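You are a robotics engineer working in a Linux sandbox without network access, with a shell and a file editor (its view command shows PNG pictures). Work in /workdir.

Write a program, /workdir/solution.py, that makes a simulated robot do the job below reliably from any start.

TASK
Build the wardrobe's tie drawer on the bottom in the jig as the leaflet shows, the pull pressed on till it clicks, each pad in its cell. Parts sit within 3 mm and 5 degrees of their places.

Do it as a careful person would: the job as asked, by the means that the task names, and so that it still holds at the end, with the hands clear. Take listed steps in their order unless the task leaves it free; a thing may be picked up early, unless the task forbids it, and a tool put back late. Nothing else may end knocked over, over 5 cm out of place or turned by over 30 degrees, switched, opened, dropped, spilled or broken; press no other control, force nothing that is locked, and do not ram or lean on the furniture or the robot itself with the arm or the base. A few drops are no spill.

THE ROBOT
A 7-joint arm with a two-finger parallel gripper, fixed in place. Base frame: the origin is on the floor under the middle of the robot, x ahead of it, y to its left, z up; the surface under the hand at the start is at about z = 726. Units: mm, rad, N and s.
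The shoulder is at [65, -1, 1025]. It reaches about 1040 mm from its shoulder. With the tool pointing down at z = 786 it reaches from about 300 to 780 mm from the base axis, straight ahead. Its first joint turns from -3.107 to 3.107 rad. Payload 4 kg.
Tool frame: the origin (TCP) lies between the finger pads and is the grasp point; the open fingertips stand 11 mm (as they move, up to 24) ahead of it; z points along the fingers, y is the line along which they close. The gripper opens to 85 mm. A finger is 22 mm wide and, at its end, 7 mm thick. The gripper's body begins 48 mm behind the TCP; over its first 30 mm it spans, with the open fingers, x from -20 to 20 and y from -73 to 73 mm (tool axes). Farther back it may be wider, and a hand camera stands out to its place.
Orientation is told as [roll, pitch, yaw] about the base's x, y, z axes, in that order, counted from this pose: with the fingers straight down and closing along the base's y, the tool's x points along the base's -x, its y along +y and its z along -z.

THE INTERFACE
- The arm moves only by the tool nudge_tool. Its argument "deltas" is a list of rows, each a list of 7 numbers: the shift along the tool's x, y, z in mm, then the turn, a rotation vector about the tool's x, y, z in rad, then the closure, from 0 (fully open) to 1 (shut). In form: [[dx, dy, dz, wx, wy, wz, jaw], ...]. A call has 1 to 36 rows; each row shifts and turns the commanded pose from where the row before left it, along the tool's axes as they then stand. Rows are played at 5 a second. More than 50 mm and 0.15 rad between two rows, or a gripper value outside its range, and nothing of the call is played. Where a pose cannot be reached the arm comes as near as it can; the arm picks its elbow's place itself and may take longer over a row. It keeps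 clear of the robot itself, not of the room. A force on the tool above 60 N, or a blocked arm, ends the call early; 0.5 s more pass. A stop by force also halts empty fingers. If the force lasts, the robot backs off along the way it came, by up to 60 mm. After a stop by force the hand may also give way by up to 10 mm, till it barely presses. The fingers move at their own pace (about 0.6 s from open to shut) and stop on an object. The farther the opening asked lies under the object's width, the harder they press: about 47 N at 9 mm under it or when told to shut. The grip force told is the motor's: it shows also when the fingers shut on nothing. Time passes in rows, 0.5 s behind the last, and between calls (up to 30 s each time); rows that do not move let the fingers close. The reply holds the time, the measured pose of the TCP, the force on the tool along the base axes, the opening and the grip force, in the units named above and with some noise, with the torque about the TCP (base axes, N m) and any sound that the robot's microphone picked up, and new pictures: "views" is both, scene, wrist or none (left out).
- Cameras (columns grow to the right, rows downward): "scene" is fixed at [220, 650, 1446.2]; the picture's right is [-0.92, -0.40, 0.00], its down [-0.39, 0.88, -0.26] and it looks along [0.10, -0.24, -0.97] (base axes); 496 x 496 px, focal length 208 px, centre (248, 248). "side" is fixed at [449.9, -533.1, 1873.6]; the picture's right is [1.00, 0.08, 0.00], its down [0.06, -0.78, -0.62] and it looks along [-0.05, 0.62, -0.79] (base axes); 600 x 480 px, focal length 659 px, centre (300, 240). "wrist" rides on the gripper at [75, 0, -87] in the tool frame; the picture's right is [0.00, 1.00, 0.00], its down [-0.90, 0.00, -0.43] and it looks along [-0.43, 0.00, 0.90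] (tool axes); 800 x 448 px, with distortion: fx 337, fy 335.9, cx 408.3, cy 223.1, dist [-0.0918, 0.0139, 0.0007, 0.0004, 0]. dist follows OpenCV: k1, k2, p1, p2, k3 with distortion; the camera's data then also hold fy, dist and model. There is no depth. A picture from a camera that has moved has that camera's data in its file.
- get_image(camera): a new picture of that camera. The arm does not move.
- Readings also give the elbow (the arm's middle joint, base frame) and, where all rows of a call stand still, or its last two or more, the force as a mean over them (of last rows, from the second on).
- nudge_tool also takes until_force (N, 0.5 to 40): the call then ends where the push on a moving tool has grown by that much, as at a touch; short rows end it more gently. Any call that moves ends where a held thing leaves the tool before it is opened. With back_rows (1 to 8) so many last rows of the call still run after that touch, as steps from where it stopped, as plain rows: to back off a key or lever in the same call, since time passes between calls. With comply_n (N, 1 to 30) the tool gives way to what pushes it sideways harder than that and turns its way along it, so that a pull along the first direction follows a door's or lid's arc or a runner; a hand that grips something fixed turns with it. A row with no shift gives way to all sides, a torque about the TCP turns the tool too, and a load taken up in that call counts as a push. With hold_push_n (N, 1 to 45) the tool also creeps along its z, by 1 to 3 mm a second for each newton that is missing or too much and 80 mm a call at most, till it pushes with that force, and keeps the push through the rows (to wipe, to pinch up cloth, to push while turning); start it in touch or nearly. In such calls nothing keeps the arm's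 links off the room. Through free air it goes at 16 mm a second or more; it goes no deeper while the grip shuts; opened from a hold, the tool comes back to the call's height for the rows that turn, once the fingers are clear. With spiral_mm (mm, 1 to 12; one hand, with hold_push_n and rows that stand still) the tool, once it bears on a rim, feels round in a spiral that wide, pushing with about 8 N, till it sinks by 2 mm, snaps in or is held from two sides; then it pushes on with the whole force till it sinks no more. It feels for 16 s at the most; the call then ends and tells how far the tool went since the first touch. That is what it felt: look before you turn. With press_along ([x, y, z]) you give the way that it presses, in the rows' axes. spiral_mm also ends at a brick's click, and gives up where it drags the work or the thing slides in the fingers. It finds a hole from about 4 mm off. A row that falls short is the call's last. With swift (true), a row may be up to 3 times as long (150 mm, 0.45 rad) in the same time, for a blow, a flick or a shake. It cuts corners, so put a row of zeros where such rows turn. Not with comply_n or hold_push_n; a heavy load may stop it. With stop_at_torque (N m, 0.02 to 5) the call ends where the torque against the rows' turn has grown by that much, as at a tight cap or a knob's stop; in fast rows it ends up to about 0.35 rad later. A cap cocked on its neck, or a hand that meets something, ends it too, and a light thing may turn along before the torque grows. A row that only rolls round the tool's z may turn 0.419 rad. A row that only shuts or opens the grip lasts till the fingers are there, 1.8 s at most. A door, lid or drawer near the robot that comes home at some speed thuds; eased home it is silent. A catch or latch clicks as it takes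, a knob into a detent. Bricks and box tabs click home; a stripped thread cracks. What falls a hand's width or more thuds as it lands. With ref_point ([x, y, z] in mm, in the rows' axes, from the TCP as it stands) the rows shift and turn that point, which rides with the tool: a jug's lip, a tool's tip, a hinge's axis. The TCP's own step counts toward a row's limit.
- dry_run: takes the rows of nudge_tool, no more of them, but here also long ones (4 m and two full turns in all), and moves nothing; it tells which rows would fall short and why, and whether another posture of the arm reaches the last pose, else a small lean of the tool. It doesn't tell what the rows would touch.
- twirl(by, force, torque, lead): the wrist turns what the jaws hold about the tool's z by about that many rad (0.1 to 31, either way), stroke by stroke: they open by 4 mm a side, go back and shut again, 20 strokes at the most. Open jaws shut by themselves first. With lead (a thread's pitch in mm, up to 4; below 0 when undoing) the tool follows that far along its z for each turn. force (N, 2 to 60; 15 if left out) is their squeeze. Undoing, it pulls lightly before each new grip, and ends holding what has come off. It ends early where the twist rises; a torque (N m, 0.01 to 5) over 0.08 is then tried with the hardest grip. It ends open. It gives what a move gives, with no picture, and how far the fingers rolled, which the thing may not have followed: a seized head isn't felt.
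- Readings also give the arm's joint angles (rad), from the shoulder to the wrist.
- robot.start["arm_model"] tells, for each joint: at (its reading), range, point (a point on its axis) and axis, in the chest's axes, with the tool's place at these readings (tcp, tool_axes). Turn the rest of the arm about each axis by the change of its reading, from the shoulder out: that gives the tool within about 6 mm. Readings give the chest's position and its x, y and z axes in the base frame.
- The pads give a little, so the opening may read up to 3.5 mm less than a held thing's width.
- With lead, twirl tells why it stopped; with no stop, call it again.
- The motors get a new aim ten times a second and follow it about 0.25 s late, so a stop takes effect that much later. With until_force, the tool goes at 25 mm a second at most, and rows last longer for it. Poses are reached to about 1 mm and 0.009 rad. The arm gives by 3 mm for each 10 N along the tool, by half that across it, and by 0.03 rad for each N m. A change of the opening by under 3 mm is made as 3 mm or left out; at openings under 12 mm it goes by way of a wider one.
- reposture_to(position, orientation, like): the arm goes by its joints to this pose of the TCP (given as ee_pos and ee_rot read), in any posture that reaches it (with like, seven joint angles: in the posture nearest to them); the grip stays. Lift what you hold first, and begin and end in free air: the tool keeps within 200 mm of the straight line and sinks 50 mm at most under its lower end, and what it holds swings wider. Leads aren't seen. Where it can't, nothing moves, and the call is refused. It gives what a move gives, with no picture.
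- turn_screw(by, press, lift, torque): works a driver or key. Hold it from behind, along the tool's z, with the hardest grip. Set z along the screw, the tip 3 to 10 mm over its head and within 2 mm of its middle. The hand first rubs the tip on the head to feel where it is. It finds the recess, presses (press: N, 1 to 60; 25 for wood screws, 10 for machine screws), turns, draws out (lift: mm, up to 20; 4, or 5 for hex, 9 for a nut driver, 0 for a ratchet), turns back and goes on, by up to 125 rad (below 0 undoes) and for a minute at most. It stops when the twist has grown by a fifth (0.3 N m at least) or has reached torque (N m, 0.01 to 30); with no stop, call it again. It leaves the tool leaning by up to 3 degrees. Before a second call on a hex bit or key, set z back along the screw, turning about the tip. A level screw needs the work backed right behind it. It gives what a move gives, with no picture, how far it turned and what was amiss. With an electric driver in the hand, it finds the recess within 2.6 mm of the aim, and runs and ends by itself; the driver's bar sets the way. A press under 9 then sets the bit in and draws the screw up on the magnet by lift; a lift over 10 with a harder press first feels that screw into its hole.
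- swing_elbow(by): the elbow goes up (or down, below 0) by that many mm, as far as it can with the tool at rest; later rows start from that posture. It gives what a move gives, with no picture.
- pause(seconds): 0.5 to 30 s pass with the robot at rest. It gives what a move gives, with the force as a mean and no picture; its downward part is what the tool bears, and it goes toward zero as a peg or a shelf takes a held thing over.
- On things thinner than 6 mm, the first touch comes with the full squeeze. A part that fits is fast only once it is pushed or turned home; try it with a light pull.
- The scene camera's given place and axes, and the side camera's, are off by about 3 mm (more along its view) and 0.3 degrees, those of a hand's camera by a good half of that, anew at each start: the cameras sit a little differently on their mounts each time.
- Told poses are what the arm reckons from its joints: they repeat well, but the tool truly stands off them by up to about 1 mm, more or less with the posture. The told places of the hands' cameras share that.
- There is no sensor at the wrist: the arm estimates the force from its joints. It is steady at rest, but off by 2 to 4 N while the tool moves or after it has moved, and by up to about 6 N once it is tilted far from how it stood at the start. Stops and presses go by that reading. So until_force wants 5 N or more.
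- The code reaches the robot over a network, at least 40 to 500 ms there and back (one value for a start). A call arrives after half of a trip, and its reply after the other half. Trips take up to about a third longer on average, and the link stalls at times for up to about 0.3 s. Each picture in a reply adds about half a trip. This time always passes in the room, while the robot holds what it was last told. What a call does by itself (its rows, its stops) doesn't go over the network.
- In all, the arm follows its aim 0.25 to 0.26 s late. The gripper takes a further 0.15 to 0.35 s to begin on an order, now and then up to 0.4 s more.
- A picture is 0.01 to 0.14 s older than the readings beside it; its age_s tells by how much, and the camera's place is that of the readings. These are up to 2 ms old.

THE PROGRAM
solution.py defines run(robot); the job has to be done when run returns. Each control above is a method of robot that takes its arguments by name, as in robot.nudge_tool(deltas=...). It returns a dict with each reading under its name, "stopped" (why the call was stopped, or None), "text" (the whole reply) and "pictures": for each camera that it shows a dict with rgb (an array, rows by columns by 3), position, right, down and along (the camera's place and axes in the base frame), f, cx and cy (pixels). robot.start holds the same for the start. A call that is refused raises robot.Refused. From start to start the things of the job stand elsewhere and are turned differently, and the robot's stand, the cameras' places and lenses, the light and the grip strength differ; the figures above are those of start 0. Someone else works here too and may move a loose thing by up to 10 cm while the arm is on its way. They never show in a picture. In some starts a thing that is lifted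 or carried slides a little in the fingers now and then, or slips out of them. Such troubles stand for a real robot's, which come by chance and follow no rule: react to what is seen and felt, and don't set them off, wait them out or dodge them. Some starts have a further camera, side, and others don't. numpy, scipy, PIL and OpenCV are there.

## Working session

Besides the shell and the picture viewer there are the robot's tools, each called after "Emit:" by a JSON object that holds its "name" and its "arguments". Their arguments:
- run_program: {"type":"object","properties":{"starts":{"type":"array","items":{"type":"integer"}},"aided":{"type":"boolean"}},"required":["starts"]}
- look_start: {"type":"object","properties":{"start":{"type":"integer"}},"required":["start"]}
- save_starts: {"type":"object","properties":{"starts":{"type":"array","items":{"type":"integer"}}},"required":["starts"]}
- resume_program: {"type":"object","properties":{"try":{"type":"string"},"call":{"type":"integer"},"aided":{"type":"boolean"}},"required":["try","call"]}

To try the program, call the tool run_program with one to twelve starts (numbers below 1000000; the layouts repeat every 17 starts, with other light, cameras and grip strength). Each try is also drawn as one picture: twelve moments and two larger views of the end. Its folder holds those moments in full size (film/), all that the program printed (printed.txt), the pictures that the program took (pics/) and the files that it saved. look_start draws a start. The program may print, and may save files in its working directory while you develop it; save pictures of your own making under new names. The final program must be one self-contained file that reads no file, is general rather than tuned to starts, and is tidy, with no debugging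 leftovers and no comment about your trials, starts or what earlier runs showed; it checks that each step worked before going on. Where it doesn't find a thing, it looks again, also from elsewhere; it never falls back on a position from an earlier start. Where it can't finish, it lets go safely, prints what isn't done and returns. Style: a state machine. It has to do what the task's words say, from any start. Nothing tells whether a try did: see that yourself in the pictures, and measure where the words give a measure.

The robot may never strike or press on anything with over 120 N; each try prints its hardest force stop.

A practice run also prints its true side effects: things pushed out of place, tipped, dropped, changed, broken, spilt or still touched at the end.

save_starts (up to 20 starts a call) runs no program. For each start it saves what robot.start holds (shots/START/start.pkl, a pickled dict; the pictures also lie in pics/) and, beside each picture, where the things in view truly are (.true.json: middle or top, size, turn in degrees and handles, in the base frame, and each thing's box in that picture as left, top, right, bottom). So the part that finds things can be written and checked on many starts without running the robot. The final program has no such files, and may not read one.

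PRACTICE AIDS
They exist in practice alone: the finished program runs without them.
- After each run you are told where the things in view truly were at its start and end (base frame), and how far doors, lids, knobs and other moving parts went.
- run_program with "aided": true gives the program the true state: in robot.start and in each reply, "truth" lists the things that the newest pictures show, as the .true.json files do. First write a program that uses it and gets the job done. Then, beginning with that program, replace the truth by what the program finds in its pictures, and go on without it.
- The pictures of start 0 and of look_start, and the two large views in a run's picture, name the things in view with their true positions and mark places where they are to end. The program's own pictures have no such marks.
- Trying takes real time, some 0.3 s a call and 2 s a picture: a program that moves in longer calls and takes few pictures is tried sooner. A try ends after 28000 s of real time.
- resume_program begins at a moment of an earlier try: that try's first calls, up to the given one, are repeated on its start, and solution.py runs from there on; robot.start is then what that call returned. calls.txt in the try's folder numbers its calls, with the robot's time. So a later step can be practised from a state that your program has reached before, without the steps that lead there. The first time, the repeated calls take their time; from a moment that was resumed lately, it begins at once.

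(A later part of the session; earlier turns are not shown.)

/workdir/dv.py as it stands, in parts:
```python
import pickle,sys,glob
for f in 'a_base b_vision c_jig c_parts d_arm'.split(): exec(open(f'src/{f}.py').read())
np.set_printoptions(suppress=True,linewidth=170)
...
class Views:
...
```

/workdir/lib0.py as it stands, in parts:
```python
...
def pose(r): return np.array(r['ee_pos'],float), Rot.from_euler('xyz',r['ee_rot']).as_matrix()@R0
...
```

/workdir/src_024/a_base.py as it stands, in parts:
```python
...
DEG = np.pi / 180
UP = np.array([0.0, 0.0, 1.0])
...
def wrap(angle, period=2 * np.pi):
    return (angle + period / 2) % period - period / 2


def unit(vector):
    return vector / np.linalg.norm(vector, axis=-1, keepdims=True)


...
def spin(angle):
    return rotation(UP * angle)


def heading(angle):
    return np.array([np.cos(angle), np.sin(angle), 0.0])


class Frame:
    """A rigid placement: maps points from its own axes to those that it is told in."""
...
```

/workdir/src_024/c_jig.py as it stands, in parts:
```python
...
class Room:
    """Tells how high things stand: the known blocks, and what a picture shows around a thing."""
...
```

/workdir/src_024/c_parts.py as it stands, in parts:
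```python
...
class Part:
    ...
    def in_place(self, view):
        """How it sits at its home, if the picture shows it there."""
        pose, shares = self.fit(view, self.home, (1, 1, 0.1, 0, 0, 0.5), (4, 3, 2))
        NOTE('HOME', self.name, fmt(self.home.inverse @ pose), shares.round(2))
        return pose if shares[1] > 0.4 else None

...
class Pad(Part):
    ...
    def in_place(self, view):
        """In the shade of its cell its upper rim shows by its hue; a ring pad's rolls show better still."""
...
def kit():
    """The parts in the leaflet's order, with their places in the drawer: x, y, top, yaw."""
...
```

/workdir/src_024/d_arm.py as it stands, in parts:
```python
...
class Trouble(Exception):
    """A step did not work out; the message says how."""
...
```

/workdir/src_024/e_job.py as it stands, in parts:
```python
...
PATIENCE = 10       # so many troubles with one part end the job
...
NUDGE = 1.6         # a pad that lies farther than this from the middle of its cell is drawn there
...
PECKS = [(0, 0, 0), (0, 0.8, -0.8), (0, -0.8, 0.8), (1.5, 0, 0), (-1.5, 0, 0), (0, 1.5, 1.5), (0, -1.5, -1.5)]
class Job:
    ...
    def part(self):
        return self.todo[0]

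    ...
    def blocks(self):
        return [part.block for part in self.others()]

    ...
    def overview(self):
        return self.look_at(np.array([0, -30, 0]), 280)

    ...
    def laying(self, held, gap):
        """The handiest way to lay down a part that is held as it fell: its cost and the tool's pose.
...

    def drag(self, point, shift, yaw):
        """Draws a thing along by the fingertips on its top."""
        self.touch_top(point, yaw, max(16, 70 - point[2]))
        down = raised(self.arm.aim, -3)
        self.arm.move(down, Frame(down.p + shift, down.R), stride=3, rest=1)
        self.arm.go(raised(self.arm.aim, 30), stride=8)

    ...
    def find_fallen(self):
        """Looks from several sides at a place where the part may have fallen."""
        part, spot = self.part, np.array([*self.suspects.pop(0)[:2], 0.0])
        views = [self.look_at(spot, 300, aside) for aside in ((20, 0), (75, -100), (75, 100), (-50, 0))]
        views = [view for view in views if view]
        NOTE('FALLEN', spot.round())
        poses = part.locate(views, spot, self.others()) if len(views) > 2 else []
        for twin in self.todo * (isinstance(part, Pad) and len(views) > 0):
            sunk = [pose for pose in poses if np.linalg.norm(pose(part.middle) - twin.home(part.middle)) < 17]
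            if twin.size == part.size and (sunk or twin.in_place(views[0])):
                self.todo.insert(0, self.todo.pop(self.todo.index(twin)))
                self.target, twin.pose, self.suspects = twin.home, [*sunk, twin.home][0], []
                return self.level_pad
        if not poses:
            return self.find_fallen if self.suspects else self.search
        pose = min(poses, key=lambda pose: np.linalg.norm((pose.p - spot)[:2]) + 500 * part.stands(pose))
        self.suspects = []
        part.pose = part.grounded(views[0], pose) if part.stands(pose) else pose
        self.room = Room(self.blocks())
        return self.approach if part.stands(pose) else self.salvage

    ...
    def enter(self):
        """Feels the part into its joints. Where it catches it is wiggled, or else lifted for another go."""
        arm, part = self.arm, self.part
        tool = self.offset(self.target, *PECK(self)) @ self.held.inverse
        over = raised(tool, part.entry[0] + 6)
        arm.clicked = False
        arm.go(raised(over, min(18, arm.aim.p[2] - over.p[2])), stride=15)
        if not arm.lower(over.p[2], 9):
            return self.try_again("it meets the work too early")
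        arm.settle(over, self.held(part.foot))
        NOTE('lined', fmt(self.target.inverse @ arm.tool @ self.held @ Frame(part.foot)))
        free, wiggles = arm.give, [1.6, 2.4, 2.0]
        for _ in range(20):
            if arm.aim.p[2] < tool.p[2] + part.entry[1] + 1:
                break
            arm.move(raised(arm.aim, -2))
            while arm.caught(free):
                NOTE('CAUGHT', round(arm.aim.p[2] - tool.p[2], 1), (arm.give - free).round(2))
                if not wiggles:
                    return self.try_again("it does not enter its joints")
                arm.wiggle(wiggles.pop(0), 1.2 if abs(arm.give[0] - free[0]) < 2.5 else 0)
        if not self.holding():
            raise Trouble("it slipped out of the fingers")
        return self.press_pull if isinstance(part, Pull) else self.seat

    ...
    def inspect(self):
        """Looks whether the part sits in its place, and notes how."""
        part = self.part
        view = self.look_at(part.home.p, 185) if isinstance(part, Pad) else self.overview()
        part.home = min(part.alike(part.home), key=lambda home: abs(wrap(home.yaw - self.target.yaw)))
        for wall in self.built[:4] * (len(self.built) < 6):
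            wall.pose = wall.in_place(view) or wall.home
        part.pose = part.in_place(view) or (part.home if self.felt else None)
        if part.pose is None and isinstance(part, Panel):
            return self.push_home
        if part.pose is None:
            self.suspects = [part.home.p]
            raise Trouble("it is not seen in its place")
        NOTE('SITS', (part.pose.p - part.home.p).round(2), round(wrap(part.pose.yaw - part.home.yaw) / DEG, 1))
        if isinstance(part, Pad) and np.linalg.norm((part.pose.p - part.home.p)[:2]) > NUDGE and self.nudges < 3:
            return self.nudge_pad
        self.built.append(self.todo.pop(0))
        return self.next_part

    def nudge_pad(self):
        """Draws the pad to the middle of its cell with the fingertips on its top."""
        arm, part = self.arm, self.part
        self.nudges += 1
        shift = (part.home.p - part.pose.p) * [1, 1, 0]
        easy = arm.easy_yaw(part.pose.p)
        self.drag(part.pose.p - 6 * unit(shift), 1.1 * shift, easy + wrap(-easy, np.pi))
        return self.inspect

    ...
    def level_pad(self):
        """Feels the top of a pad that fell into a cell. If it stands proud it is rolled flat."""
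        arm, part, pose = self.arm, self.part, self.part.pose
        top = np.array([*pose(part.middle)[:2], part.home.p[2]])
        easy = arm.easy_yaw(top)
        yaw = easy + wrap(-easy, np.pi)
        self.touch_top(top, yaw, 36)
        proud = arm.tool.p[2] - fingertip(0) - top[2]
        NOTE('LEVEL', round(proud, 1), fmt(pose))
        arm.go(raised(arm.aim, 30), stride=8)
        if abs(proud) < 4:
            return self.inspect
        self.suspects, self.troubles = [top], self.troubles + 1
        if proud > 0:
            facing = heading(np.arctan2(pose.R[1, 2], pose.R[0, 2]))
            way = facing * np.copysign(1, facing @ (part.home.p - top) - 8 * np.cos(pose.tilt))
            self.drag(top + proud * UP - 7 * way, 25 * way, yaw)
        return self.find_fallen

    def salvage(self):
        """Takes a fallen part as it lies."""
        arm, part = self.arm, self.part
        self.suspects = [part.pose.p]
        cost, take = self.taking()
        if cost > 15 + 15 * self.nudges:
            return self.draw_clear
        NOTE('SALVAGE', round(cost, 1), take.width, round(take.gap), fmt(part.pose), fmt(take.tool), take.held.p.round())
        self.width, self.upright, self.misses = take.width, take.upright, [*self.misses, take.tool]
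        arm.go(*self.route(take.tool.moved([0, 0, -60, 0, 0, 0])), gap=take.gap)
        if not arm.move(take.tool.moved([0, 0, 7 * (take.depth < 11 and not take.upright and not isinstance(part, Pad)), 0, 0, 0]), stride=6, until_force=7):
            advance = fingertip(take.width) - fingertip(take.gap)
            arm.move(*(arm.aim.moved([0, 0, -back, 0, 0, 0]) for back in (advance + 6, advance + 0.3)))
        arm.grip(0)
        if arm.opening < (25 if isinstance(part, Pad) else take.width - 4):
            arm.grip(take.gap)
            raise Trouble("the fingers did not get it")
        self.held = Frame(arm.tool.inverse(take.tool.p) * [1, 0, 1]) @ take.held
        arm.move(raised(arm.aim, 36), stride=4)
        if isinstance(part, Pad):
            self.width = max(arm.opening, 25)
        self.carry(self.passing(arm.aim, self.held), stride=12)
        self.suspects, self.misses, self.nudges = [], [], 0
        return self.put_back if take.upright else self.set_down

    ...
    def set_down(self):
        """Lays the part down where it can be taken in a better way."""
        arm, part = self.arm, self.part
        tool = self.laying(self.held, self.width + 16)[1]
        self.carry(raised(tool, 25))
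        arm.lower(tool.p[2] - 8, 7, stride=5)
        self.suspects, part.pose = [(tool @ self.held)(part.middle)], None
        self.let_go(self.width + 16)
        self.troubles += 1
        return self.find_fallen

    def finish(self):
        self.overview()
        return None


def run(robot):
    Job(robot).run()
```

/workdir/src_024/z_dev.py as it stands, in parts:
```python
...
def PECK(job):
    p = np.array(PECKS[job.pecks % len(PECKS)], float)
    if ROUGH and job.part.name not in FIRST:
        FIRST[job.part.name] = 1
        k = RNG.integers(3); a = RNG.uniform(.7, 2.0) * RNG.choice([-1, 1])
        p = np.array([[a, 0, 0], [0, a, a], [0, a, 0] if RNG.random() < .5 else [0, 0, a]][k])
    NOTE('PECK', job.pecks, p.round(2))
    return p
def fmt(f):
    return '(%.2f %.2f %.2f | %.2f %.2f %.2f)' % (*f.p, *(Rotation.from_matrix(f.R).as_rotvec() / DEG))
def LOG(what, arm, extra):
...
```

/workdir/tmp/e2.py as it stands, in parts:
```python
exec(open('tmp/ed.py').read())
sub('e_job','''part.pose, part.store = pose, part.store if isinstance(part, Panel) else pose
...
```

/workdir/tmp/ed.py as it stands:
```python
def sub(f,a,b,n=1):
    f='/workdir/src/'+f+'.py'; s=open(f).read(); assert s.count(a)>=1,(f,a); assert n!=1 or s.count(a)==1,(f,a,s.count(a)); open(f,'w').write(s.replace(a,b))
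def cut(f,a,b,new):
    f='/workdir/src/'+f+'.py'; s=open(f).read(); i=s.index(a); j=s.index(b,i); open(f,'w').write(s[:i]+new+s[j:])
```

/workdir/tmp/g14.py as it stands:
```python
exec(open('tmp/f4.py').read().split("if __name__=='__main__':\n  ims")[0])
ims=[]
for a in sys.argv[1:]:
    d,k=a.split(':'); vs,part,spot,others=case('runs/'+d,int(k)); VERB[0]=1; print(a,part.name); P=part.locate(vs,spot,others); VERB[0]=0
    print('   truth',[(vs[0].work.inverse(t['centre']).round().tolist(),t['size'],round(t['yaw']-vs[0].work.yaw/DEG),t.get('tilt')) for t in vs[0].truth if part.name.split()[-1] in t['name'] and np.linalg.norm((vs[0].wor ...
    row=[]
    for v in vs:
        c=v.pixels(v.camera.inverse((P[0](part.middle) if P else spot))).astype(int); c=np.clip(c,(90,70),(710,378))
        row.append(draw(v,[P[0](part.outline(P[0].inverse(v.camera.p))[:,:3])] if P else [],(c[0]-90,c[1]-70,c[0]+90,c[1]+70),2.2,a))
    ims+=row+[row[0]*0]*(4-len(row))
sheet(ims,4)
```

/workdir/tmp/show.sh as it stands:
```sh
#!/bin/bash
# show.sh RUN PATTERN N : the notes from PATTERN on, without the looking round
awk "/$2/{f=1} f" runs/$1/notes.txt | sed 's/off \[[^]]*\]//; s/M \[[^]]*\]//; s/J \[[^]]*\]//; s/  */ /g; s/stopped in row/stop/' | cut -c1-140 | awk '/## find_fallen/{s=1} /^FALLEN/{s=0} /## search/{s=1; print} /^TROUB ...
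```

```bash
cd /workdir && tmp/show.sh 024_start113 "FORCED near" 34; tmp/show.sh 024_start109 "FORCED near" 400 | grep -v "^ t=\|view" | head -24;  tmp/show.sh 024_start109 "SALVAGE" 40 | tail -22; grep -c FALLEN runs/024_start113/notes.txt; grep -n "FALLEN\|FORCED" runs/024_start113/notes.txt runs/024_start109/notes.txt | cut -c10-60 | paste - - -
```

```text
FORCED near ring pad 26 30
 t=675.9 [ 87.5 -0. 104.5] yaw 0.0 [ 0.1 -0.1] F [-0. 0. 1.] op 0.0 31.6 forced: the held thing left the tool
TROUBLE the hand was stopped on its way (forced: the held thing left the tool)
## recover near ring pad
 t=676.6 [ 87.5 -0. 104.5] yaw 0.0 [ 0.1 -0.1] F [-0. 0. 1.] op 0.0 32.3 
DROP (87.60 -0.00 100.94 | 0.45 -0.18 -179.99)
 t=677.8 [ 87.4 0.1 104.6] yaw 0.0 [ 0.1 -0.1] F [-0. 0. 1.] op 6.0 0.0 
 t=678.8 [ 88. 0.2 135. ] yaw 0.0 [ 0.2 -0.1] F [-0. 0. 0.] op 6.0 0.1 
FALLEN [88. -0. 0.]
located (94.42 -1.95 50.98 | 19.04 19.13 88.90) [0.53 0.77]
located (-174.64 158.46 9.77 | -1.02 -3.62 95.48) [0.85 1. ]
candidate 0.93 (-174.64 158.46 9.77 | -1.02 -3.62 95.48)
candidate 0.65 (94.42 -1.95 50.98 | 19.04 19.13 88.90)
HOME near ring pad (0.55 -1.96 17.97 | -0.00 0.00 0.38) [0.92 0.71]
## salvage near ring pad
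SALVAGE -17.1 48 64 (94.42 -1.95 50.98 | 19.04 19.13 88.90) (88.25 -1.99 57.27 | 0.59 -180.00 -0.04) [-6. 0. 6.]
 t=697.2 [ 88. -1.8 117.5] yaw 0.4 [-0. 0.3] F [-0. 0. 0.] op 64.0 0.0 
 t=700.2 [87.9 -2. 56.6] yaw 0.3 [-0.1 0.3] F [-0. 1. 1.] op 64.0 0.0 {'until_force': 7} 
 t=702.1 [87.9 -2. 57. ] yaw 0.3 [-0. 0.3] F [-0. 0. 1.] op 48.9 40.0 
 t=704.5 [83.7 -1.7 90.8] yaw -0.3 [-0.1 0.3] F [-8. 0. -7.] op 48.9 39.7 
 t=705.8 [ 84.8 -2.3 125.5] yaw -0.3 [0. 0.3] F [-6. 1. -5.] op 48.9 40.1 
 t=706.8 [ 86.1 -1.9 127.1] yaw 0.0 [0.3 0.8] F [-8. 1. -5.] op 48.9 38.6 
## set_down near ring pad
 t=710.2 [-276.4 -4.3 52.2] yaw -44.1 [ 0.1 -0.2] F [0. 1. 0.] op 48.9 39.3 
 t=711.2 [-279.7 0.4 52.8] yaw -45.2 [-0.2 0.2] F [-0. 1. 0.] op 48.9 39.6 
 t=713.3 [-279.9 -0.2 29.4] yaw -45.2 [-0.2 0.2] F [ 1. -1. 1.] op 48.9 39.7 {'until_force': 7} stop 7: the force on the tool changed by as 
 t=714.5 [-280. -0.2 29.3] yaw -45.2 [-0.2 0.2] F [ 1. -0. 1.] op 65.3 0.0 
 t=715.5 [-280.1 0.6 60.2] yaw -45.2 [-0.2 0.2] F [-0. 0. -1.] op 65.3 0.0 
FALLEN [-280. -0. 0.]
located (-284.61 0.79 16.35 | 1.80 -3.61 134.48) [0.85 0.86]
located (-174.35 161.18 8.46 | -0.35 -0.58 97.87) [0.61 0.92]
candidate 0.86 (-284.61 0.79 16.35 | 1.80 -3.61 134.48)
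candidate 0.76 (-174.35 161.18 8.46 | -0.35 -0.58 97.87)
## approach near ring pad
FORCED near ring pad 16 22
TROUBLE the hand was stopped on its way (forced: the held thing left the tool)
## recover near ring pad
DROP (88.08 0.29 113.13 | -0.11 0.29 -0.36)
FALLEN [88. 0. 0.]
located (95.98 1.15 25.66 | 71.51 58.90 64.84) [0.59 0.58]
candidate 0.58 (95.98 1.15 25.66 | 71.51 58.90 64.84)
## level_pad near ring pad
LEVEL 18.9 (95.98 1.15 25.66 | 71.51 58.90 64.84)
FALLEN [81. 4. 0.]
located (95.48 3.59 24.63 | 83.55 59.94 65.88) [0.62 0.44]
candidate 0.53 (66.05 8.80 27.21 | -64.31 -62.74 57.09)
## level_pad near ring pad
LEVEL 18.9 (66.05 8.80 27.21 | -64.31 -62.74 57.09)
FALLEN [81. 6. 0.]
located (97.31 2.85 25.77 | 69.69 60.00 67.82) [0.58 0.6 ]
candidate 0.59 (97.31 2.85 25.77 | 69.69 60.00 67.82)
## level_pad near ring pad
LEVEL 19.0 (97.31 2.85 25.77 | 69.69 60.00 67.82)
FALLEN [82. 5. 0.]
located (97.49 3.12 26.19 | 68.84 61.90 69.35) [0.48 0.49]
candidate 0.49 (97.49 3.12 26.19 | 68.84 61.90 69.35)
## level_pad near ring pad
LEVEL 19.0 (97.49 3.12 26.19 | 68.84 61.90 69.35)
measure [('(3.02 -0.16 0.26 | -0.00 -0.00 -0.01)', array([1., 1.])), ('(2.99 -0.16 0.34 | -0.00 -0.00 180.00)', array([0.56, 0.99]))]
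## grasp left side
 t=93.1 [-205.7 14.6 74.9] yaw -90.1 [0. 0.1] F [0. 2. 1.] op 24.8 0.1 
 t=95.0 [-205.6 14.6 44.4] yaw -90.1 [0. 0.1] F [0. 0. 0.] op 24.8 0.1 {'until_force': 10} 
 t=96.2 [-205.6 14.6 44.7] yaw -90.0 [0. 0.1] F [0. 0. 0.] op 11.9 49.7 
 t=97.0 [-205.6 14.6 44.7] yaw -90.0 [0.1 0.1] F [ 1. 0. -1.] op 11.9 49.9 
 view 16
gripped (0.28 0.16 -0.26 | -0.00 0.00 -0.03) [0.77 0.9 ]
follow (0.09 0.03 -0.45 | 0.00 -0.11 0.01) 1.89
held (-0.04 0.16 -0.16 | -0.00 -0.11 -0.03)
 t=98.5 [-205.4 14.5 68.4] yaw -90.1 [0.1 0.1] F [ 1. 0. -1.] op 11.9 49.6 
## check_grip left side
mates [[0.0, 0.0, 0.0], [0.0, 0.0, 0.0]]
 t=100.9 [-90. -7.3 141.9] yaw -90.1 [0. 0.1] F [ 1. 0. -2.] op 11.9 49.9 
 view 17
follow (0.05 0.01 -0.23 | 0.00 -0.29 -0.08) 1.95
checked (0.02 -0.01 -0.00 | -0.00 0.00 -0.08) [0.69 0.93] (-0.04 0.16 -0.16 | -0.00 -0.11 -0.03)
 t=102.0 [-121. 17.6 140.8] yaw -90.1 [ 0. -0.] F [ 2. -0. -1.] op 11.9 50.0 
## enter left side
PECK 0 [0. 0. 0.]
 t=103.5 [-119.7 17.2 80.8] yaw -90.1 [0. 0.1] F [ 1. 1. -1.] op 11.9 49.6 
 t=104.8 [-120.2 17.8 62.9] yaw -90.1 [0. 0.1] F [ 1. 1. -0.] op 11.9 49.7 {'until_force': 9} 
11
start113/notes.txt:763:FORCED right watch cushion 1	start113/notes.txt:780:FALLEN [ 29. -63.   0.]	start113/notes.txt:802:FALLEN [ 29. -64.   0.]
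start113/notes.txt:824:FALLEN [ 30. -63.   0.]	start113/notes.txt:869:FORCED near ring pad 26 30	start113/notes.txt:886:FALLEN [88. -0.  0.]
start113/notes.txt:915:FALLEN [-280.   -0.    0.]	start113/notes.txt:962:FALLEN [88.  0.  0.]	start113/notes.txt:1006:FALLEN [88.  0.  0.]
start113/notes.txt:1055:FALLEN [88.  0.  0.]	start113/notes.txt:1106:FALLEN [88.  0.  0.]	start113/notes.txt:1154:FALLEN [88.  0.  0.]
start113/notes.txt:1202:FALLEN [-283.    3.    0.]	start109/notes.txt:61:FALLEN [-202.    0.    0.]	start109/notes.txt:986:FORCED right watch cushion 9
start109/notes.txt:1003:FALLEN [ 28. -63.   0.]	start109/notes.txt:1029:FALLEN [-280.   25.    0.]	start109/notes.txt:1088:FORCED near ring pad 16 22
start109/notes.txt:1105:FALLEN [88.  0.  0.]	start109/notes.txt:1126:FALLEN [81.  4.  0.]	start109/notes.txt:1147:FALLEN [81.  6.  0.]
start109/notes.txt:1168:FALLEN [82.  5.  0.]	start109/notes.txt:1189:FALLEN [83.  4.  0.]	start109/notes.txt:1210:FALLEN [82.  4.  0.]
start109/notes.txt:1233:FALLEN [96.  5.  0.]	start109/notes.txt:1254:FALLEN [82.  5.  0.]	start109/notes.txt:1275:FALLEN [83.  5.  0.]
```

```bash
cd /workdir && python tmp/g14.py 024_start113:3 024_start113:5 024_start109:3 024_start103:0 | cut -c1-220; sed -n '1230,1330p' runs/024_start109/notes.txt | grep -v "^  t=\|view" | cut -c1-150 | head -40
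```

```text
024_start113:3 near ring pad
      located (94.33 -1.98 50.95 | 18.79 18.82 88.99) [0.55 0.78]
      located (-174.04 158.16 10.60 | -1.30 -3.79 95.40) [0.83 0.97]
      candidate 0.9 (-174.04 158.16 10.60 | -1.30 -3.79 95.40)
      candidate 0.67 (94.33 -1.98 50.95 | 18.79 18.82 88.99)
   truth [([88.0, -2.0, 34.0], [48.0, 48.0, 30.0], -1, 20)]
024_start113:5 near ring pad
   truth []
024_start109:3 near ring pad
      located (95.98 1.14 25.68 | 71.46 58.91 64.83) [0.59 0.58]
      candidate 0.58 (95.98 1.14 25.68 | 71.46 58.91 64.83)
   truth [([79.0, 3.0, 26.0], [48.0, 48.0, 30.0], -91, 90)]
024_start103:0 left watch cushion
      located (-79.43 -61.79 23.81 | 70.77 70.82 68.65) [0.73 0.41]
      candidate 0.57 (-113.41 -61.93 24.98 | -67.57 -68.09 70.24)
   truth [([-97.0, -62.0, 24.0], [48.0, 48.0, 34.0], 15, 90)]
FALLEN [96.  5.  0.]
located (97.17 3.69 26.12 | 68.74 64.95 67.90) [0.55 0.55]
candidate 0.55 (97.17 3.69 26.12 | 68.74 64.95 67.90)
## level_pad near ring pad
LEVEL 19.0 (97.17 3.69 26.12 | 68.74 64.95 67.90)
## find_fallen near ring pad
FALLEN [82.  5.  0.]
located (97.98 4.10 26.24 | 68.76 62.64 69.82) [0.55 0.42]
candidate 0.49 (97.98 4.10 26.24 | 68.76 62.64 69.82)
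## level_pad near ring pad
LEVEL 19.0 (97.98 4.10 26.24 | 68.76 62.64 69.82)
## find_fallen near ring pad
FALLEN [83.  5.  0.]
located (100.07 4.00 38.64 | 54.34 35.56 83.99) [0.48 0.39]
candidate 0.43 (100.07 4.00 38.64 | 54.34 35.56 83.99)
## salvage near ring pad
SALVAGE -10.4 48 64 (100.07 4.00 38.64 | 54.34 35.56 83.99) (87.12 0.09 61.90 | -168.64 4.86 -0.48) [13.  0. 24.]
## set_down near ring pad
## finish near ring pad
```

View /workdir/tmp/m.png

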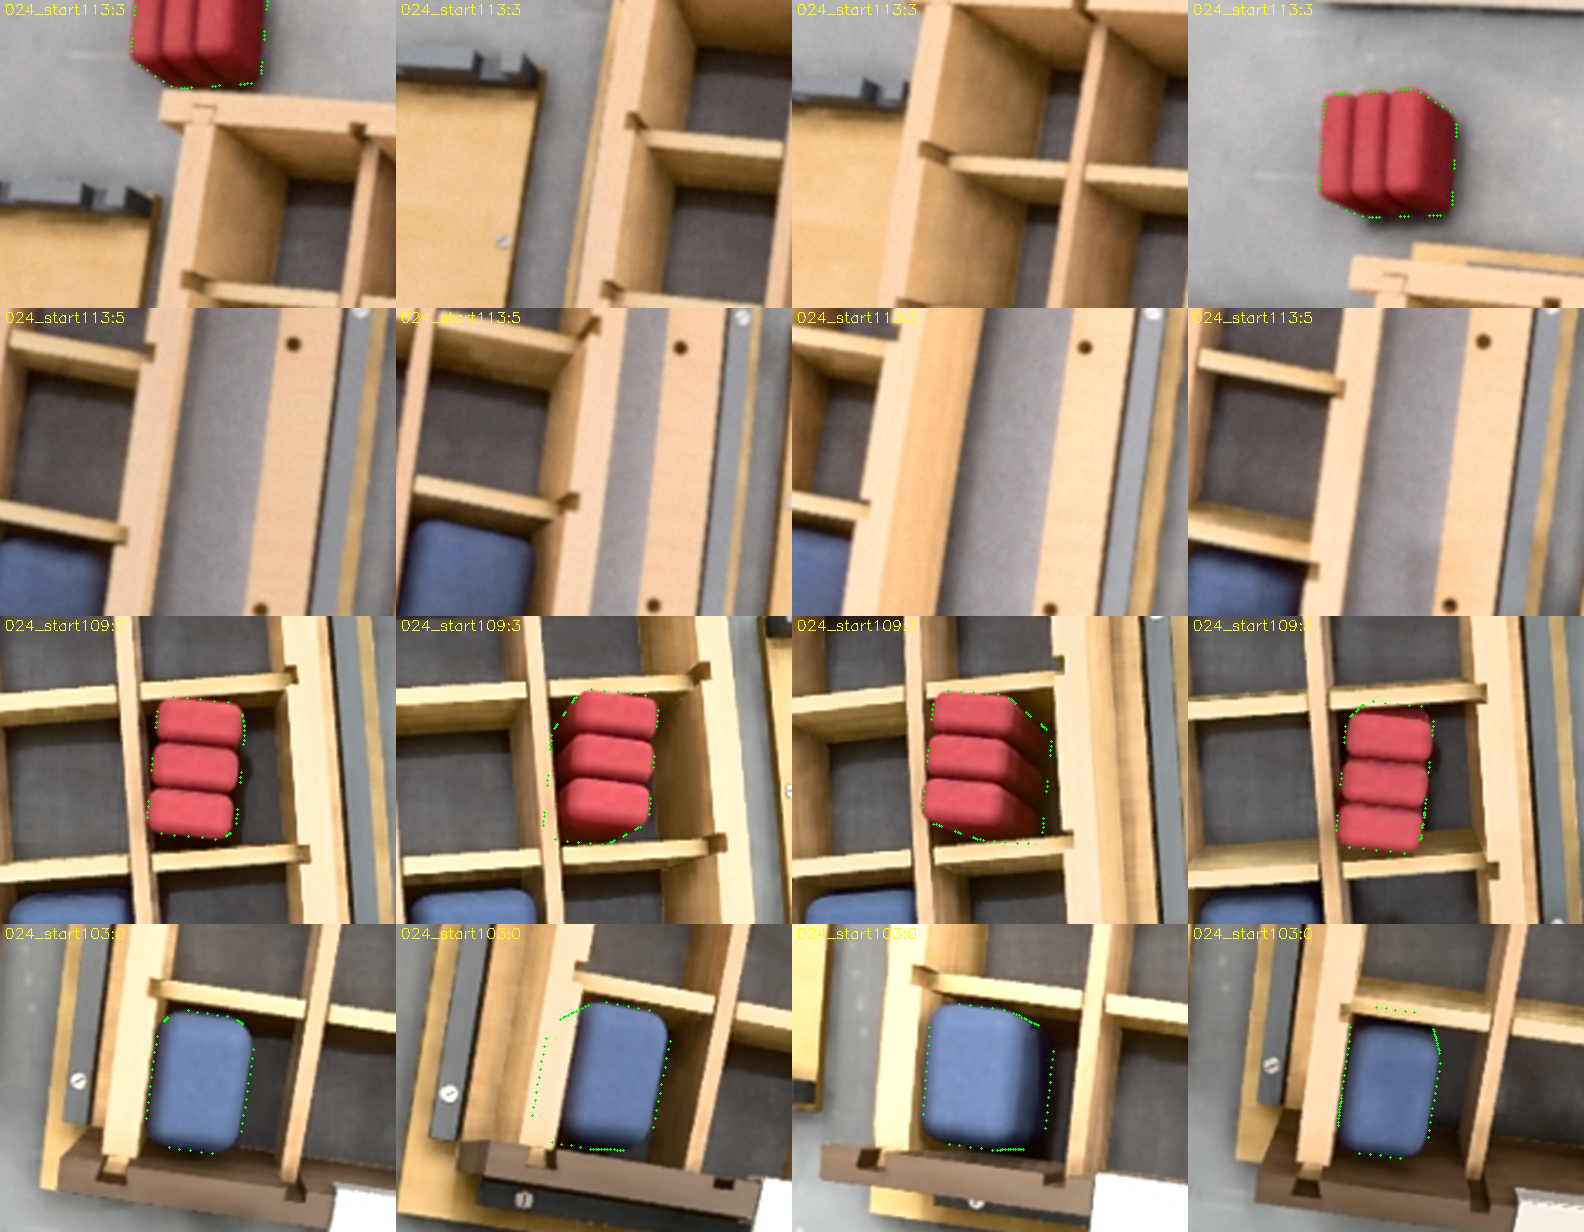

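```bash
cd /workdir && tmp/show.sh 024_start102 "## next_part far ring" 400 | grep -v "view" | cut -c1-130 | head -75; grep -h "^SITS" runs/024*/notes.txt | awk '{print $NF}' | sort -n | uniq -c | awk '{printf "%s:%s ",$2,$1}'
```

```text
## next_part far ring pad
## search far ring pad
## approach far ring pad
grips [79.0, 82.9, 87.9, 91.0, 92.0] (326.12 290.54 8.99 | 0.00 -0.00 13.35)
 t=864.9 [324.9 285.1 78.4] yaw -75.0 [23.3 -2.1] F [-1. -0. 1.] op 61.0 0.0 
measure (-0.50 0.72 -0.12 | 0.00 -0.00 0.10) [1. 1.]
## grasp far ring pad
 t=866.2 [324.4 285.6 43.9] yaw -75.0 [23.3 -2.1] F [-1. -0. 1.] op 61.0 0.1 
 t=867.9 [324.2 285.5 18. ] yaw -75.0 [23.3 -2.2] F [ 0. -1. 2.] op 61.0 0.0 {'until_force': 10} 
 t=869.7 [324.4 285.2 18.6] yaw -74.9 [23.3 -2.2] F [ 0. -1. 1.] op 49.2 38.8 
 t=870.6 [324.4 285.3 18.6] yaw -74.9 [23.3 -2.2] F [ 0. -1. 1.] op 49.2 39.1 
held (0.00 1.01 -0.57 | -0.11 -0.03 0.00)
 t=872.0 [323.9 286. 42.2] yaw -75.0 [23.3 -2.2] F [-1. -0. 0.] op 49.2 38.7 
## lay_pad far ring pad
 t=874.1 [324.3 158.1 124.4] yaw -75.0 [23.2 -2.5] F [-1. 1. 0.] op 37.7 1.8 stop 8: the held thing left the tool; the commande he
TROUBLE the hand was stopped on its way (stop 8: the held thing left the tool; the commanded pose is now the measured one)
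## recover far ring pad
 t=875.0 [324.8 158.3 124.4] yaw -75.0 [23.2 -2.5] F [-1. 1. -0.] op 0.0 31.2 
DROP (326.33 164.20 114.67 | -0.12 -0.29 13.38)
 t=876.3 [324.8 158.3 124.4] yaw -75.0 [23.2 -2.5] F [-1. 1. -0.] op 5.9 0.0 
 t=877.5 [323.2 147. 152.1] yaw -75.0 [23.2 -2.5] F [-1. 0. 0.] op 5.9 0.0 
FALLEN [326. 164. 0.]
located (337.35 239.71 8.75 | -2.15 0.66 99.40) [0.95 1. ]
candidate 0.98 (337.35 239.71 8.75 | -2.15 0.66 99.40)
## approach far ring pad
grips [201.2, 201.3, 201.4, 202.4, 202.5] (337.34 239.63 9.00 | 0.00 0.00 99.39)
 t=896.6 [336.2 235.6 76.7] yaw -79.8 [22.5 -0. ] F [-1. 1. -0.] op 61.0 0.0 
measure (0.45 0.49 -0.05 | -0.00 -0.00 -0.04) [1. 1.]
## grasp far ring pad
 t=897.9 [336.2 235.7 42.2] yaw -79.7 [22.5 -0. ] F [-2. 0. 2.] op 61.0 0.1 
 t=899.6 [336. 235.7 16.7] yaw -79.7 [22.5 -0.1] F [-1. -1. 1.] op 61.0 0.1 {'until_force': 10} 
 t=901.4 [336.3 235.7 16.7] yaw -79.8 [22.5 -0.1] F [-1. -1. 1.] op 48.8 38.8 
 t=902.3 [336.3 235.7 16.7] yaw -79.8 [22.5 -0.1] F [-1. -1. 2.] op 48.8 38.4 
held (-0.00 0.25 -0.12 | 0.17 0.02 0.00)
 t=903.8 [336.4 235.8 40.8] yaw -79.8 [22.5 -0.1] F [-1. -0. 0.] op 48.8 38.8 
## lay_pad far ring pad
TROUBLE it cannot be put home from this grip
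## recover far ring pad
 t=904.6 [336.2 235.7 40.4] yaw -79.8 [22.5 -0.1] F [-1. -0. 0.] op 48.8 38.9 
## put_back far ring pad
 t=908.9 [335.8 236.2 122.2] yaw -79.8 [22.5 -0.1] F [-1. 1. 0.] op 48.8 38.5 
 t=910.0 [335.5 236.2 56.6] yaw -79.8 [22.6 -0.1] F [-1. -0. 3.] op 48.8 38.8 
 t=912.9 [337. 236.7 16.4] yaw -79.8 [22.5 -0. ] F [-0. -1. 2.] op 48.8 38.7 {'until_force': 8} stop 10: the force on the tool cha
 t=914.4 [336.8 236.8 16.4] yaw -79.8 [22.5 -0. ] F [ 0. -2. 8.] op 48.8 39.0 
 t=915.3 [335.6 236.3 16.6] yaw -79.7 [22.5 -0.1] F [0. 0. 1.] op 48.8 38.6 
 t=916.6 [335.6 236.3 16.5] yaw -79.7 [22.5 -0. ] F [ 0. -0. 1.] op 61.0 0.0 
 t=917.6 [336.3 224.3 44.6] yaw -79.8 [22.6 -0.1] F [-2. -1. -1.] op 61.0 0.0 
## approach far ring pad
grips [201.4, 202.3, 208.2, 208.7, 209.3] (336.78 240.00 8.95 | 0.00 0.00 -170.64)
 t=920.4 [335.3 236.1 79.3] yaw -78.9 [23. -4.] F [-1. -1. 1.] op 61.0 0.1 
measure (-0.43 -0.29 -0.02 | -0.00 -0.00 0.15) [1. 1.]
## grasp far ring pad
 t=921.7 [335.1 236.2 45.1] yaw -78.9 [23.1 -3.9] F [-1. -1. 1.] op 61.0 0.1 
 t=923.6 [334.8 236.2 17.8] yaw -78.9 [23.1 -3.9] F [-1. 0. 1.] op 61.0 0.1 {'until_force': 10} 
 t=925.5 [334.9 236.3 18.6] yaw -78.9 [23.1 -3.9] F [-1. -0. 0.] op 49.2 39.1 
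 t=926.3 [334.9 236.3 18.6] yaw -78.9 [23.1 -3.9] F [-1. -0. 0.] op 49.2 38.2 
held (0.00 0.79 -0.51 | 0.06 -0.03 -0.00)
 t=927.6 [334.9 236. 41.9] yaw -79.0 [23.1 -3.9] F [-1. -1. -0.] op 49.2 39.5 
## lay_pad far ring pad
 t=932.1 [ 84.3 58.3 111.4] yaw -88.3 [22.2 -7.6] F [-1. 0. 0.] op 49.2 38.7 
 t=933.6 [ 84.9 59.3 110.9] yaw -88.3 [22.2 -7.6] F [-2. 1. -1.] op 49.2 38.5 
 t=935.1 [ 85. 59. 110.8] yaw -88.4 [22.2 -7.7] F [-1. 0. -0.] op 49.2 39.0 
 t=936.6 [ 84.9 58.3 111.7] yaw -88.4 [22.2 -7.7] F [-1. 0. -1.] op 49.2 39.0 
 t=939.1 [85.1 58. 68.4] yaw -88.4 [22.2 -7.8] F [ 1. -1. 1.] op 49.2 38.8 {'until_force': 7} 
fall 29.2 (-0.20 0.38 28.74 | -0.07 0.16 -0.01)
 t=940.4 [84.9 57.9 67.2] yaw -88.4 [22.1 -7.8] F [-0. -1. 0.] op 52.9 0.0 
 t=941.5 [81. 46.9 95.5] yaw -88.3 [22.2 -7.7] F [ 1. -1. 0.] op 52.9 0.0 
## inspect far ring pad
 t=943.6 [ 89.4 44.8 108. ] yaw -83.7 [14.9 1.8] F [1. 0. 2.] op 85.1 0.1 
HOME far ring pad (0.78 1.95 -2.50 | 0.00 -0.00 2.79) [0.73 0.6 ]
SITS [-0.77 -0.98 0. ] 3.8
## next_part []
## finish []
 t=945.7 [ 9.2 -59.9 168.5] yaw -71.2 [23.8 7.8] F [-0. 0. 0.] op 85.1 0.0 
-0.9:1 -0.8:1 -0.5:4 -0.4:2 -0.3:13 -0.2:17 -0.1:27 -0.0:19 0.0:19 0.1:40 0.2:16 0.3:8 0.4:3 0.5:1 0.6:3 0.7:2 0.9:2 3.8:1 
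```

```bash
cd /workdir && grep -h "^fall" runs/01[7-9]*/notes.txt runs/02*/notes.txt | awk '{print int($2/2)*2}' | sort -n | uniq -c | awk '{printf "%s:%s ",$2,$1}'; echo; grep -h -A9 "^fall" runs/02*/notes.txt | grep "^fall\|^SITS" | paste - - | awk '$2>9' | cut -c1-120 | head -40; grep -h "^grips" runs/02[34]*/notes.txt | sed 's/grips \[//; s/,.*//; s/\].*//' | awk '{print int($1/10)*10}' | sort -n | uniq -c | awk '{printf "%s:%s ",$2,$1}'
```

```text
18:5 20:47 22:5 24:16 26:3 28:1 30:4 32:24 34:10 36:23 38:1 44:1 
fall 33.1 (-0.11 -0.35 34.48 | 0.29 0.17 0.06)	SITS [ 2.4  -2.16 -0.  ] -2.4
fall 32.0 (0.09 -0.02 30.43 | 0.17 -0.17 -0.06)	SITS [-0.01 -0.68 -0.  ] 0.8
fall 21.5 (-0.05 0.24 20.42 | -0.11 0.00 -0.05)	SITS [-0.49 -0.02  0.  ] -0.2
fall 19.2 (-0.04 0.62 20.62 | -0.11 -0.00 0.06)	SITS [0.03 0.4  0.  ] -0.3
fall 35.2 (-0.31 0.37 36.66 | -0.11 0.17 0.06)	SITS [-0.16 -0.14  0.06] -0.0
fall 37.4 (-0.38 -0.14 36.35 | -0.11 0.06 0.06)	SITS [-0.68  0.23  0.04] 0.4
fall 32.9 (0.74 0.17 32.49 | 0.00 0.22 -0.01)	SITS [ 0.15 -0.72 -0.01] 0.1
fall 21.0 (-1.02 -0.44 20.48 | 0.06 0.06 -0.06)	SITS [ 0.81 -1.33 -0.  ] -0.7
fall 34.8 (0.40 -0.87 35.37 | -0.35 0.13 0.24)	SITS [ 4.23 -2.92 -0.  ] -0.0
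fall 21.4 (-1.33 0.44 21.31 | 0.23 0.11 -0.06)	SITS [ 0.37 -1.05 -0.  ] -0.1
fall 20.8 (-0.06 0.23 20.49 | 0.06 0.11 0.06)	SITS [-0.33 -0.9  -0.  ] -0.1
fall 36.5 (0.36 0.02 36.72 | 0.06 0.17 0.06)	SITS [-0.18  0.45  0.04] 0.9
fall 36.8 (-0.77 -0.52 36.66 | -0.23 0.06 -0.05)	SITS [-0.35  0.47  0.05] -0.7
fall 33.0 (0.31 -0.43 32.22 | 0.00 0.11 -0.16)	fall 33.3 (0.06 -0.38 32.42 | -0.06 -0.06 0.00)
SITS [ 0.29 -0.98 -0.01] -0.1	fall 20.8 (0.26 0.09 20.01 | 0.17 -0.06 -0.08)
SITS [ 0.2  -0.13  0.  ] -0.3	fall 25.1 (-0.25 0.24 25.67 | -0.06 0.11 0.09)
SITS [-1.31 -1.85 -0.  ] -0.2	fall 20.7 (0.26 0.10 19.76 | 0.11 -0.00 -0.00)
SITS [-0.55  0.05  0.  ] 0.3	fall 37.5 (0.44 -0.32 37.36 | -0.34 -0.11 0.00)
SITS [0.69 0.78 0.01] 1.4	fall 37.1 (0.30 -0.40 36.06 | -0.06 0.11 -0.05)
SITS [0.11 1.43 0.04] 1.1	fall 32.8 (0.80 0.09 33.14 | 0.06 0.00 0.12)
SITS [ 0.83 -0.3  -0.  ] -0.3	fall 20.1 (0.71 0.08 20.69 | 0.06 0.00 0.01)
SITS [ 0.23 -0.73  0.  ] -0.4	fall 20.4 (0.02 0.83 20.69 | 0.06 0.00 0.01)
SITS [ 0.37 -0.77  0.  ] -0.2	fall 23.8 (-0.03 -0.46 24.44 | -0.00 -0.17 -0.00)
SITS [-0.2   0.59  0.  ] -0.4	fall 36.4 (0.11 -0.16 35.91 | -0.00 -0.11 -0.11)
SITS [ 0.13  0.4  -0.  ] 0.4	fall 18.7 (0.12 -0.07 18.33 | 0.11 0.00 0.03)
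SITS [0.51 1.52 0.  ] -0.3	fall 20.2 (0.22 -0.21 21.45 | 0.11 0.06 -0.08)
SITS [0.68 0.16 0.  ] 0.1	fall 25.0 (0.15 0.45 25.45 | 0.11 0.29 0.22)
SITS [-0.8   1.36  0.01] -0.3	fall 36.0 (0.37 -0.33 36.39 | 0.11 -0.23 0.05)
SITS [0.91 0.58 0.01] 0.0	fall 32.5 (0.02 0.06 33.63 | -0.00 0.00 0.07)
SITS [0.16 0.55 0.  ] 0.1	fall 21.1 (-0.14 0.10 20.97 | 0.11 0.00 0.07)
SITS [ 0.11 -1.02  0.  ] 0.0	fall 21.2 (-0.69 -0.12 21.26 | 0.17 -0.11 0.18)
SITS [ 0.16 -2.14 -0.  ] -0.7	fall 37.5 (-0.34 0.09 37.27 | 0.00 0.06 -0.06)
SITS [-0.27 -0.08  0.06] 0.3	fall 32.5 (0.04 -0.65 31.84 | 0.11 0.00 0.03)
SITS [0.19 0.05 0.  ] -0.6	fall 20.9 (0.03 -0.46 20.87 | 0.00 -0.00 0.03)
SITS [0.55 0.64 0.  ] 0.1	fall 21.0 (-0.18 0.51 22.44 | 0.23 0.29 -0.03)
SITS [-0.42  0.09  0.  ] -0.2	fall 25.8 (-0.17 -0.22 26.20 | 0.17 0.29 0.04)
SITS [-0.67  0.    0.02] 0.6	fall 35.6 (0.42 0.07 35.19 | -0.29 -0.11 -0.09)
SITS [ 0.12 -0.13  0.02] 0.3	fall 32.5 (0.53 0.29 32.44 | 0.00 -0.06 0.08)
SITS [0.42 0.11 0.  ] -0.4	fall 19.0 (0.25 -0.04 19.72 | -0.23 -0.06 0.08)
SITS [ 0.34 -0.6   0.  ] -0.2	fall 21.0 (-0.01 -0.11 20.56 | 0.23 0.29 -0.03)
0:339 10:30 20:3 30:1 40:1 50:2 60:1 70:1 160:1 180:1 200:2 350:1 
```

```bash
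cd /workdir && cat > tmp/e3.py <<'E'
exec(open('tmp/ed.py').read())
sub('e_job','''            sunk = [pose for pose in poses if np.linalg.norm(pose(part.middle) - twin.home(part.middle)) < 17]
''','''            sunk = [pose for pose in poses if np.all(np.abs(pose(part.middle) - twin.home(part.middle)) < (14, 14, 24))]
''')
sub('e_job','''                self.target, twin.pose, self.suspects = twin.home, [*sunk, twin.home][0], []
''','''                self.target, twin.pose, self.suspects = twin.home, [*sunk, twin.home][0], []
                self.room = Room(self.blocks())
''')
cut('e_job','''        self.suspects, self.troubles = [top], self.troubles + 1''','''    def salvage''','''        if proud > 0 and (pose.tilt > 75 * DEG or self.troubles > PATIENCE / 2):
            return self.salvage
        self.suspects, self.troubles = [top], self.troubles + 1
        if proud > 0:
            facing = heading(np.arctan2(pose.R[1, 2], pose.R[0, 2]))
            way = facing * np.copysign(1, facing @ (part.home.p - top) - 8 * np.cos(pose.tilt))
            self.drag(top + proud * UP - 7 * way, 25 * way, yaw)
        return self.find_fallen

''')
sub('e_job','''        """Feels the top of a pad that fell into a cell. If it stands proud it is rolled flat."""''','''        """Feels the top of a pad that fell into a cell. If it is wedged there it is rolled flat."""''')
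sub('e_job','''    def drag(self, point, shift, yaw):''','''    def drag(self, point, shift, yaw, turn=0.0):''')
sub('e_job','''Frame(down.p + shift, down.R), stride=3''','''Frame(down.p + shift, spin(turn) @ down.R), stride=3''')
sub('e_job','''        if isinstance(part, Pad) and np.linalg.norm((part.pose.p - part.home.p)[:2]) > NUDGE and self.nudges < 3:
''','''        off = part.home.inverse @ part.pose
        if isinstance(part, Pad) and (np.linalg.norm(off.p[:2]) > NUDGE or abs(off.yaw) > 3 * DEG) and self.nudges < 4:
''')
sub('e_job','''        self.drag(part.pose.p - 6 * unit(shift), 1.1 * shift, easy + wrap(-easy, np.pi))''','''        self.drag(part.pose.p - 6 * unit(shift), 1.1 * shift, easy + wrap(-easy, np.pi), wrap(part.home.yaw - part.pose.yaw))''')
sub('e_job','''        tool = self.laying(self.held, self.width + 16)[1]
''','''        tool = self.laying(self.held, self.width + 16)[1]
        if tool is None:
            raise Trouble("it cannot be laid down from this grip")
''')
sub('e_job','''    def finish(self):
        self.overview()
        return None
''','''    def finish(self):
        """Takes the hand clear of the work and looks whether the walls and dividers still stand in their places."""
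        view = self.overview()
        self.todo += [part for part in self.built if isinstance(part, Panel) and not part.in_place(view)]
        return None
''')
E
python tmp/e3.py; cat > tmp/h2.py <<'E'
exec(open('dv.py').read().split("if __name__")[0])
for d in sorted(glob.glob('runs/02[34]_*')):
    V=Views(d[5:]); v=V[len(V)-1]; out=[]
    def NOTE(*a): out.append('%.2f'%a[3][1])
    for p in kit()[:9]: p.in_place(v)
    print(d[5:],' '.join(out),open(d+'/printed.txt').read().split('\n')[-2][:30])
E
python tmp/h2.py
```

```text
023_start100 0.99 1.00 0.43 1.00 0.99 0.99 1.00 0.99 0.98 The drawer is built.
023_start101 0.94 0.89 0.92 1.00 0.98 1.00 1.00 1.00 1.00 Not done: pull, left watch cus
023_start90 0.94 1.00 0.69 0.91 0.02 0.05 0.04 0.03 0.03 Not done: front, back, near lo
023_start91 0.97 0.75 0.79 1.00 0.98 0.99 0.99 1.00 1.00 Not done: pull, left watch cus
023_start92 0.97 0.98 0.79 1.00 0.98 0.99 1.00 0.98 0.99 Not done: pull, left watch cus
023_start93 1.00 1.00 0.38 1.00 0.98 0.97 0.98 0.96 0.98 The drawer is built.
023_start94 0.99 0.85 0.44 1.00 0.98 0.97 0.96 0.93 0.95 The drawer is built.
023_start95 0.81 1.00 0.44 1.00 0.98 0.99 1.00 0.98 0.99 The drawer is built.
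023_start96 0.99 0.92 0.47 1.00 0.98 0.98 1.00 0.97 0.98 The drawer is built.
023_start97 0.94 1.00 0.45 1.00 0.98 0.98 1.00 0.99 0.99 The drawer is built.
023_start98 1.00 0.96 0.29 1.00 0.98 0.95 0.98 0.98 1.00 The drawer is built.
023_start99 0.94 0.22 0.25 0.21 0.06 0.12 0.12 0.11 0.06 Not done: middle watch cushion
024_start102 0.99 0.99 0.48 1.00 0.98 0.98 0.99 0.99 0.98 The drawer is built.
024_start103 1.00 0.89 0.34 1.00 0.83 0.92 0.98 0.98 0.98 Not done: left watch cushion, 
024_start104 1.00 0.92 0.34 1.00 0.99 0.99 0.99 0.99 0.99 The drawer is built.
024_start105 0.85 1.00 0.38 1.00 0.86 1.00 0.99 0.98 0.98 Not done: left watch cushion, 
024_start106 1.00 0.86 0.40 1.00 1.00 0.99 0.99 0.99 0.98 The drawer is built.
024_start107 0.95 1.00 0.34 1.00 0.98 0.98 0.98 0.98 0.98 The drawer is built.
024_start108 0.87 0.80 0.28 1.00 0.99 1.00 1.00 1.00 1.00 The drawer is built.
024_start109 0.70 1.00 0.30 1.00 0.99 1.00 0.99 0.98 0.99 Not done: near ring pad, far r
024_start110 0.76 1.00 0.40 1.00 0.97 0.97 0.98 0.97 0.99 The drawer is built.
024_start111 0.99 0.95 0.43 1.00 0.99 0.99 0.99 0.99 0.99 The drawer is built.
024_start112 0.88 1.00 0.36 1.00 0.92 0.98 0.96 0.94 0.96 The drawer is built.
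024_start113 0.40 0.93 0.38 0.14 0.14 0.14 0.14 0.10 0.27 Not done: near ring pad, far r
```

```bash
cd /workdir && cat > tmp/e4.py <<'E'
exec(open('tmp/ed.py').read())
sub('e_job','''whether the walls and dividers still stand in their places."""''','''whether the light walls and dividers still stand."""''')
sub('e_job','''if isinstance(part, Panel) and not part.in_place(view)]''','''if isinstance(part, Panel) and not (part.dark or part.in_place(view))]''')
E
python tmp/e4.py; cat > final.py <<'E'
import re,ast,sys
s=''.join(open(f'src/{f}.py').read() for f in 'a_base b_vision c_jig c_parts d_arm e_job'.split())
s=re.sub(r'(?m)^ *(NOTE|LOG)\(.*\n','',s).replace('PECK(self)','PECKS[self.pecks % len(PECKS)]').rstrip()+'\n'
assert 'NOTE' not in s and 'LOG(' not in s and 'fmt(' not in s
ast.parse(s); open(sys.argv[1],'w').write(s); print(len(s.split('\n')),'lines; longest',max(map(len,s.split('\n'))))
E
python final.py tmp/final_try.py; python -m pyflakes tmp/final_try.py 2>&1 | head; awk 'length>125 {print FILENAME": "FNR": "length}' tmp/final_try.py; grep -n "^# ----" -B3 tmp/final_try.py | head -40
```

```text
1740 lines; longest 157
python3.13: No module named pyflakes
tmp/final_try.py: 573: 128
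tmp/final_try.py: 581: 131
tmp/final_try.py: 720: 132
tmp/final_try.py: 807: 135
tmp/final_try.py: 1688: 157
12-from scipy.ndimage import distance_transform_edt, gaussian_filter1d, map_coordinates, maximum_filter1d
13-from scipy.spatial.transform import Rotation
14-
15:# ---------------------------------------------------------------- geometry
--
93-    return np.arctan2(upright[1, 0], upright[0, 0]), lean[:2]
94-
95-
96:# ---------------------------------------------------------------- pictures
--
279-    return np.moveaxis(np.abs(grid(Frame(R=spin(-yaw)), half, step)[..., :2]), -1, 0)
280-
281-
282:# ---------------------------------------------------------------- the jig and the bench
--
481-        return sorted(found, key=lambda item: -item[0])[:12]
482-
483-
484:# ---------------------------------------------------------------- the parts
--
923-    ]
924-
925-
926:# ---------------------------------------------------------------- the arm
--
1139-    return Frame(np.array(eye, float) - R @ CAMERA_IN_TOOL, R)
1140-
1141-
1142:# ---------------------------------------------------------------- the job
```

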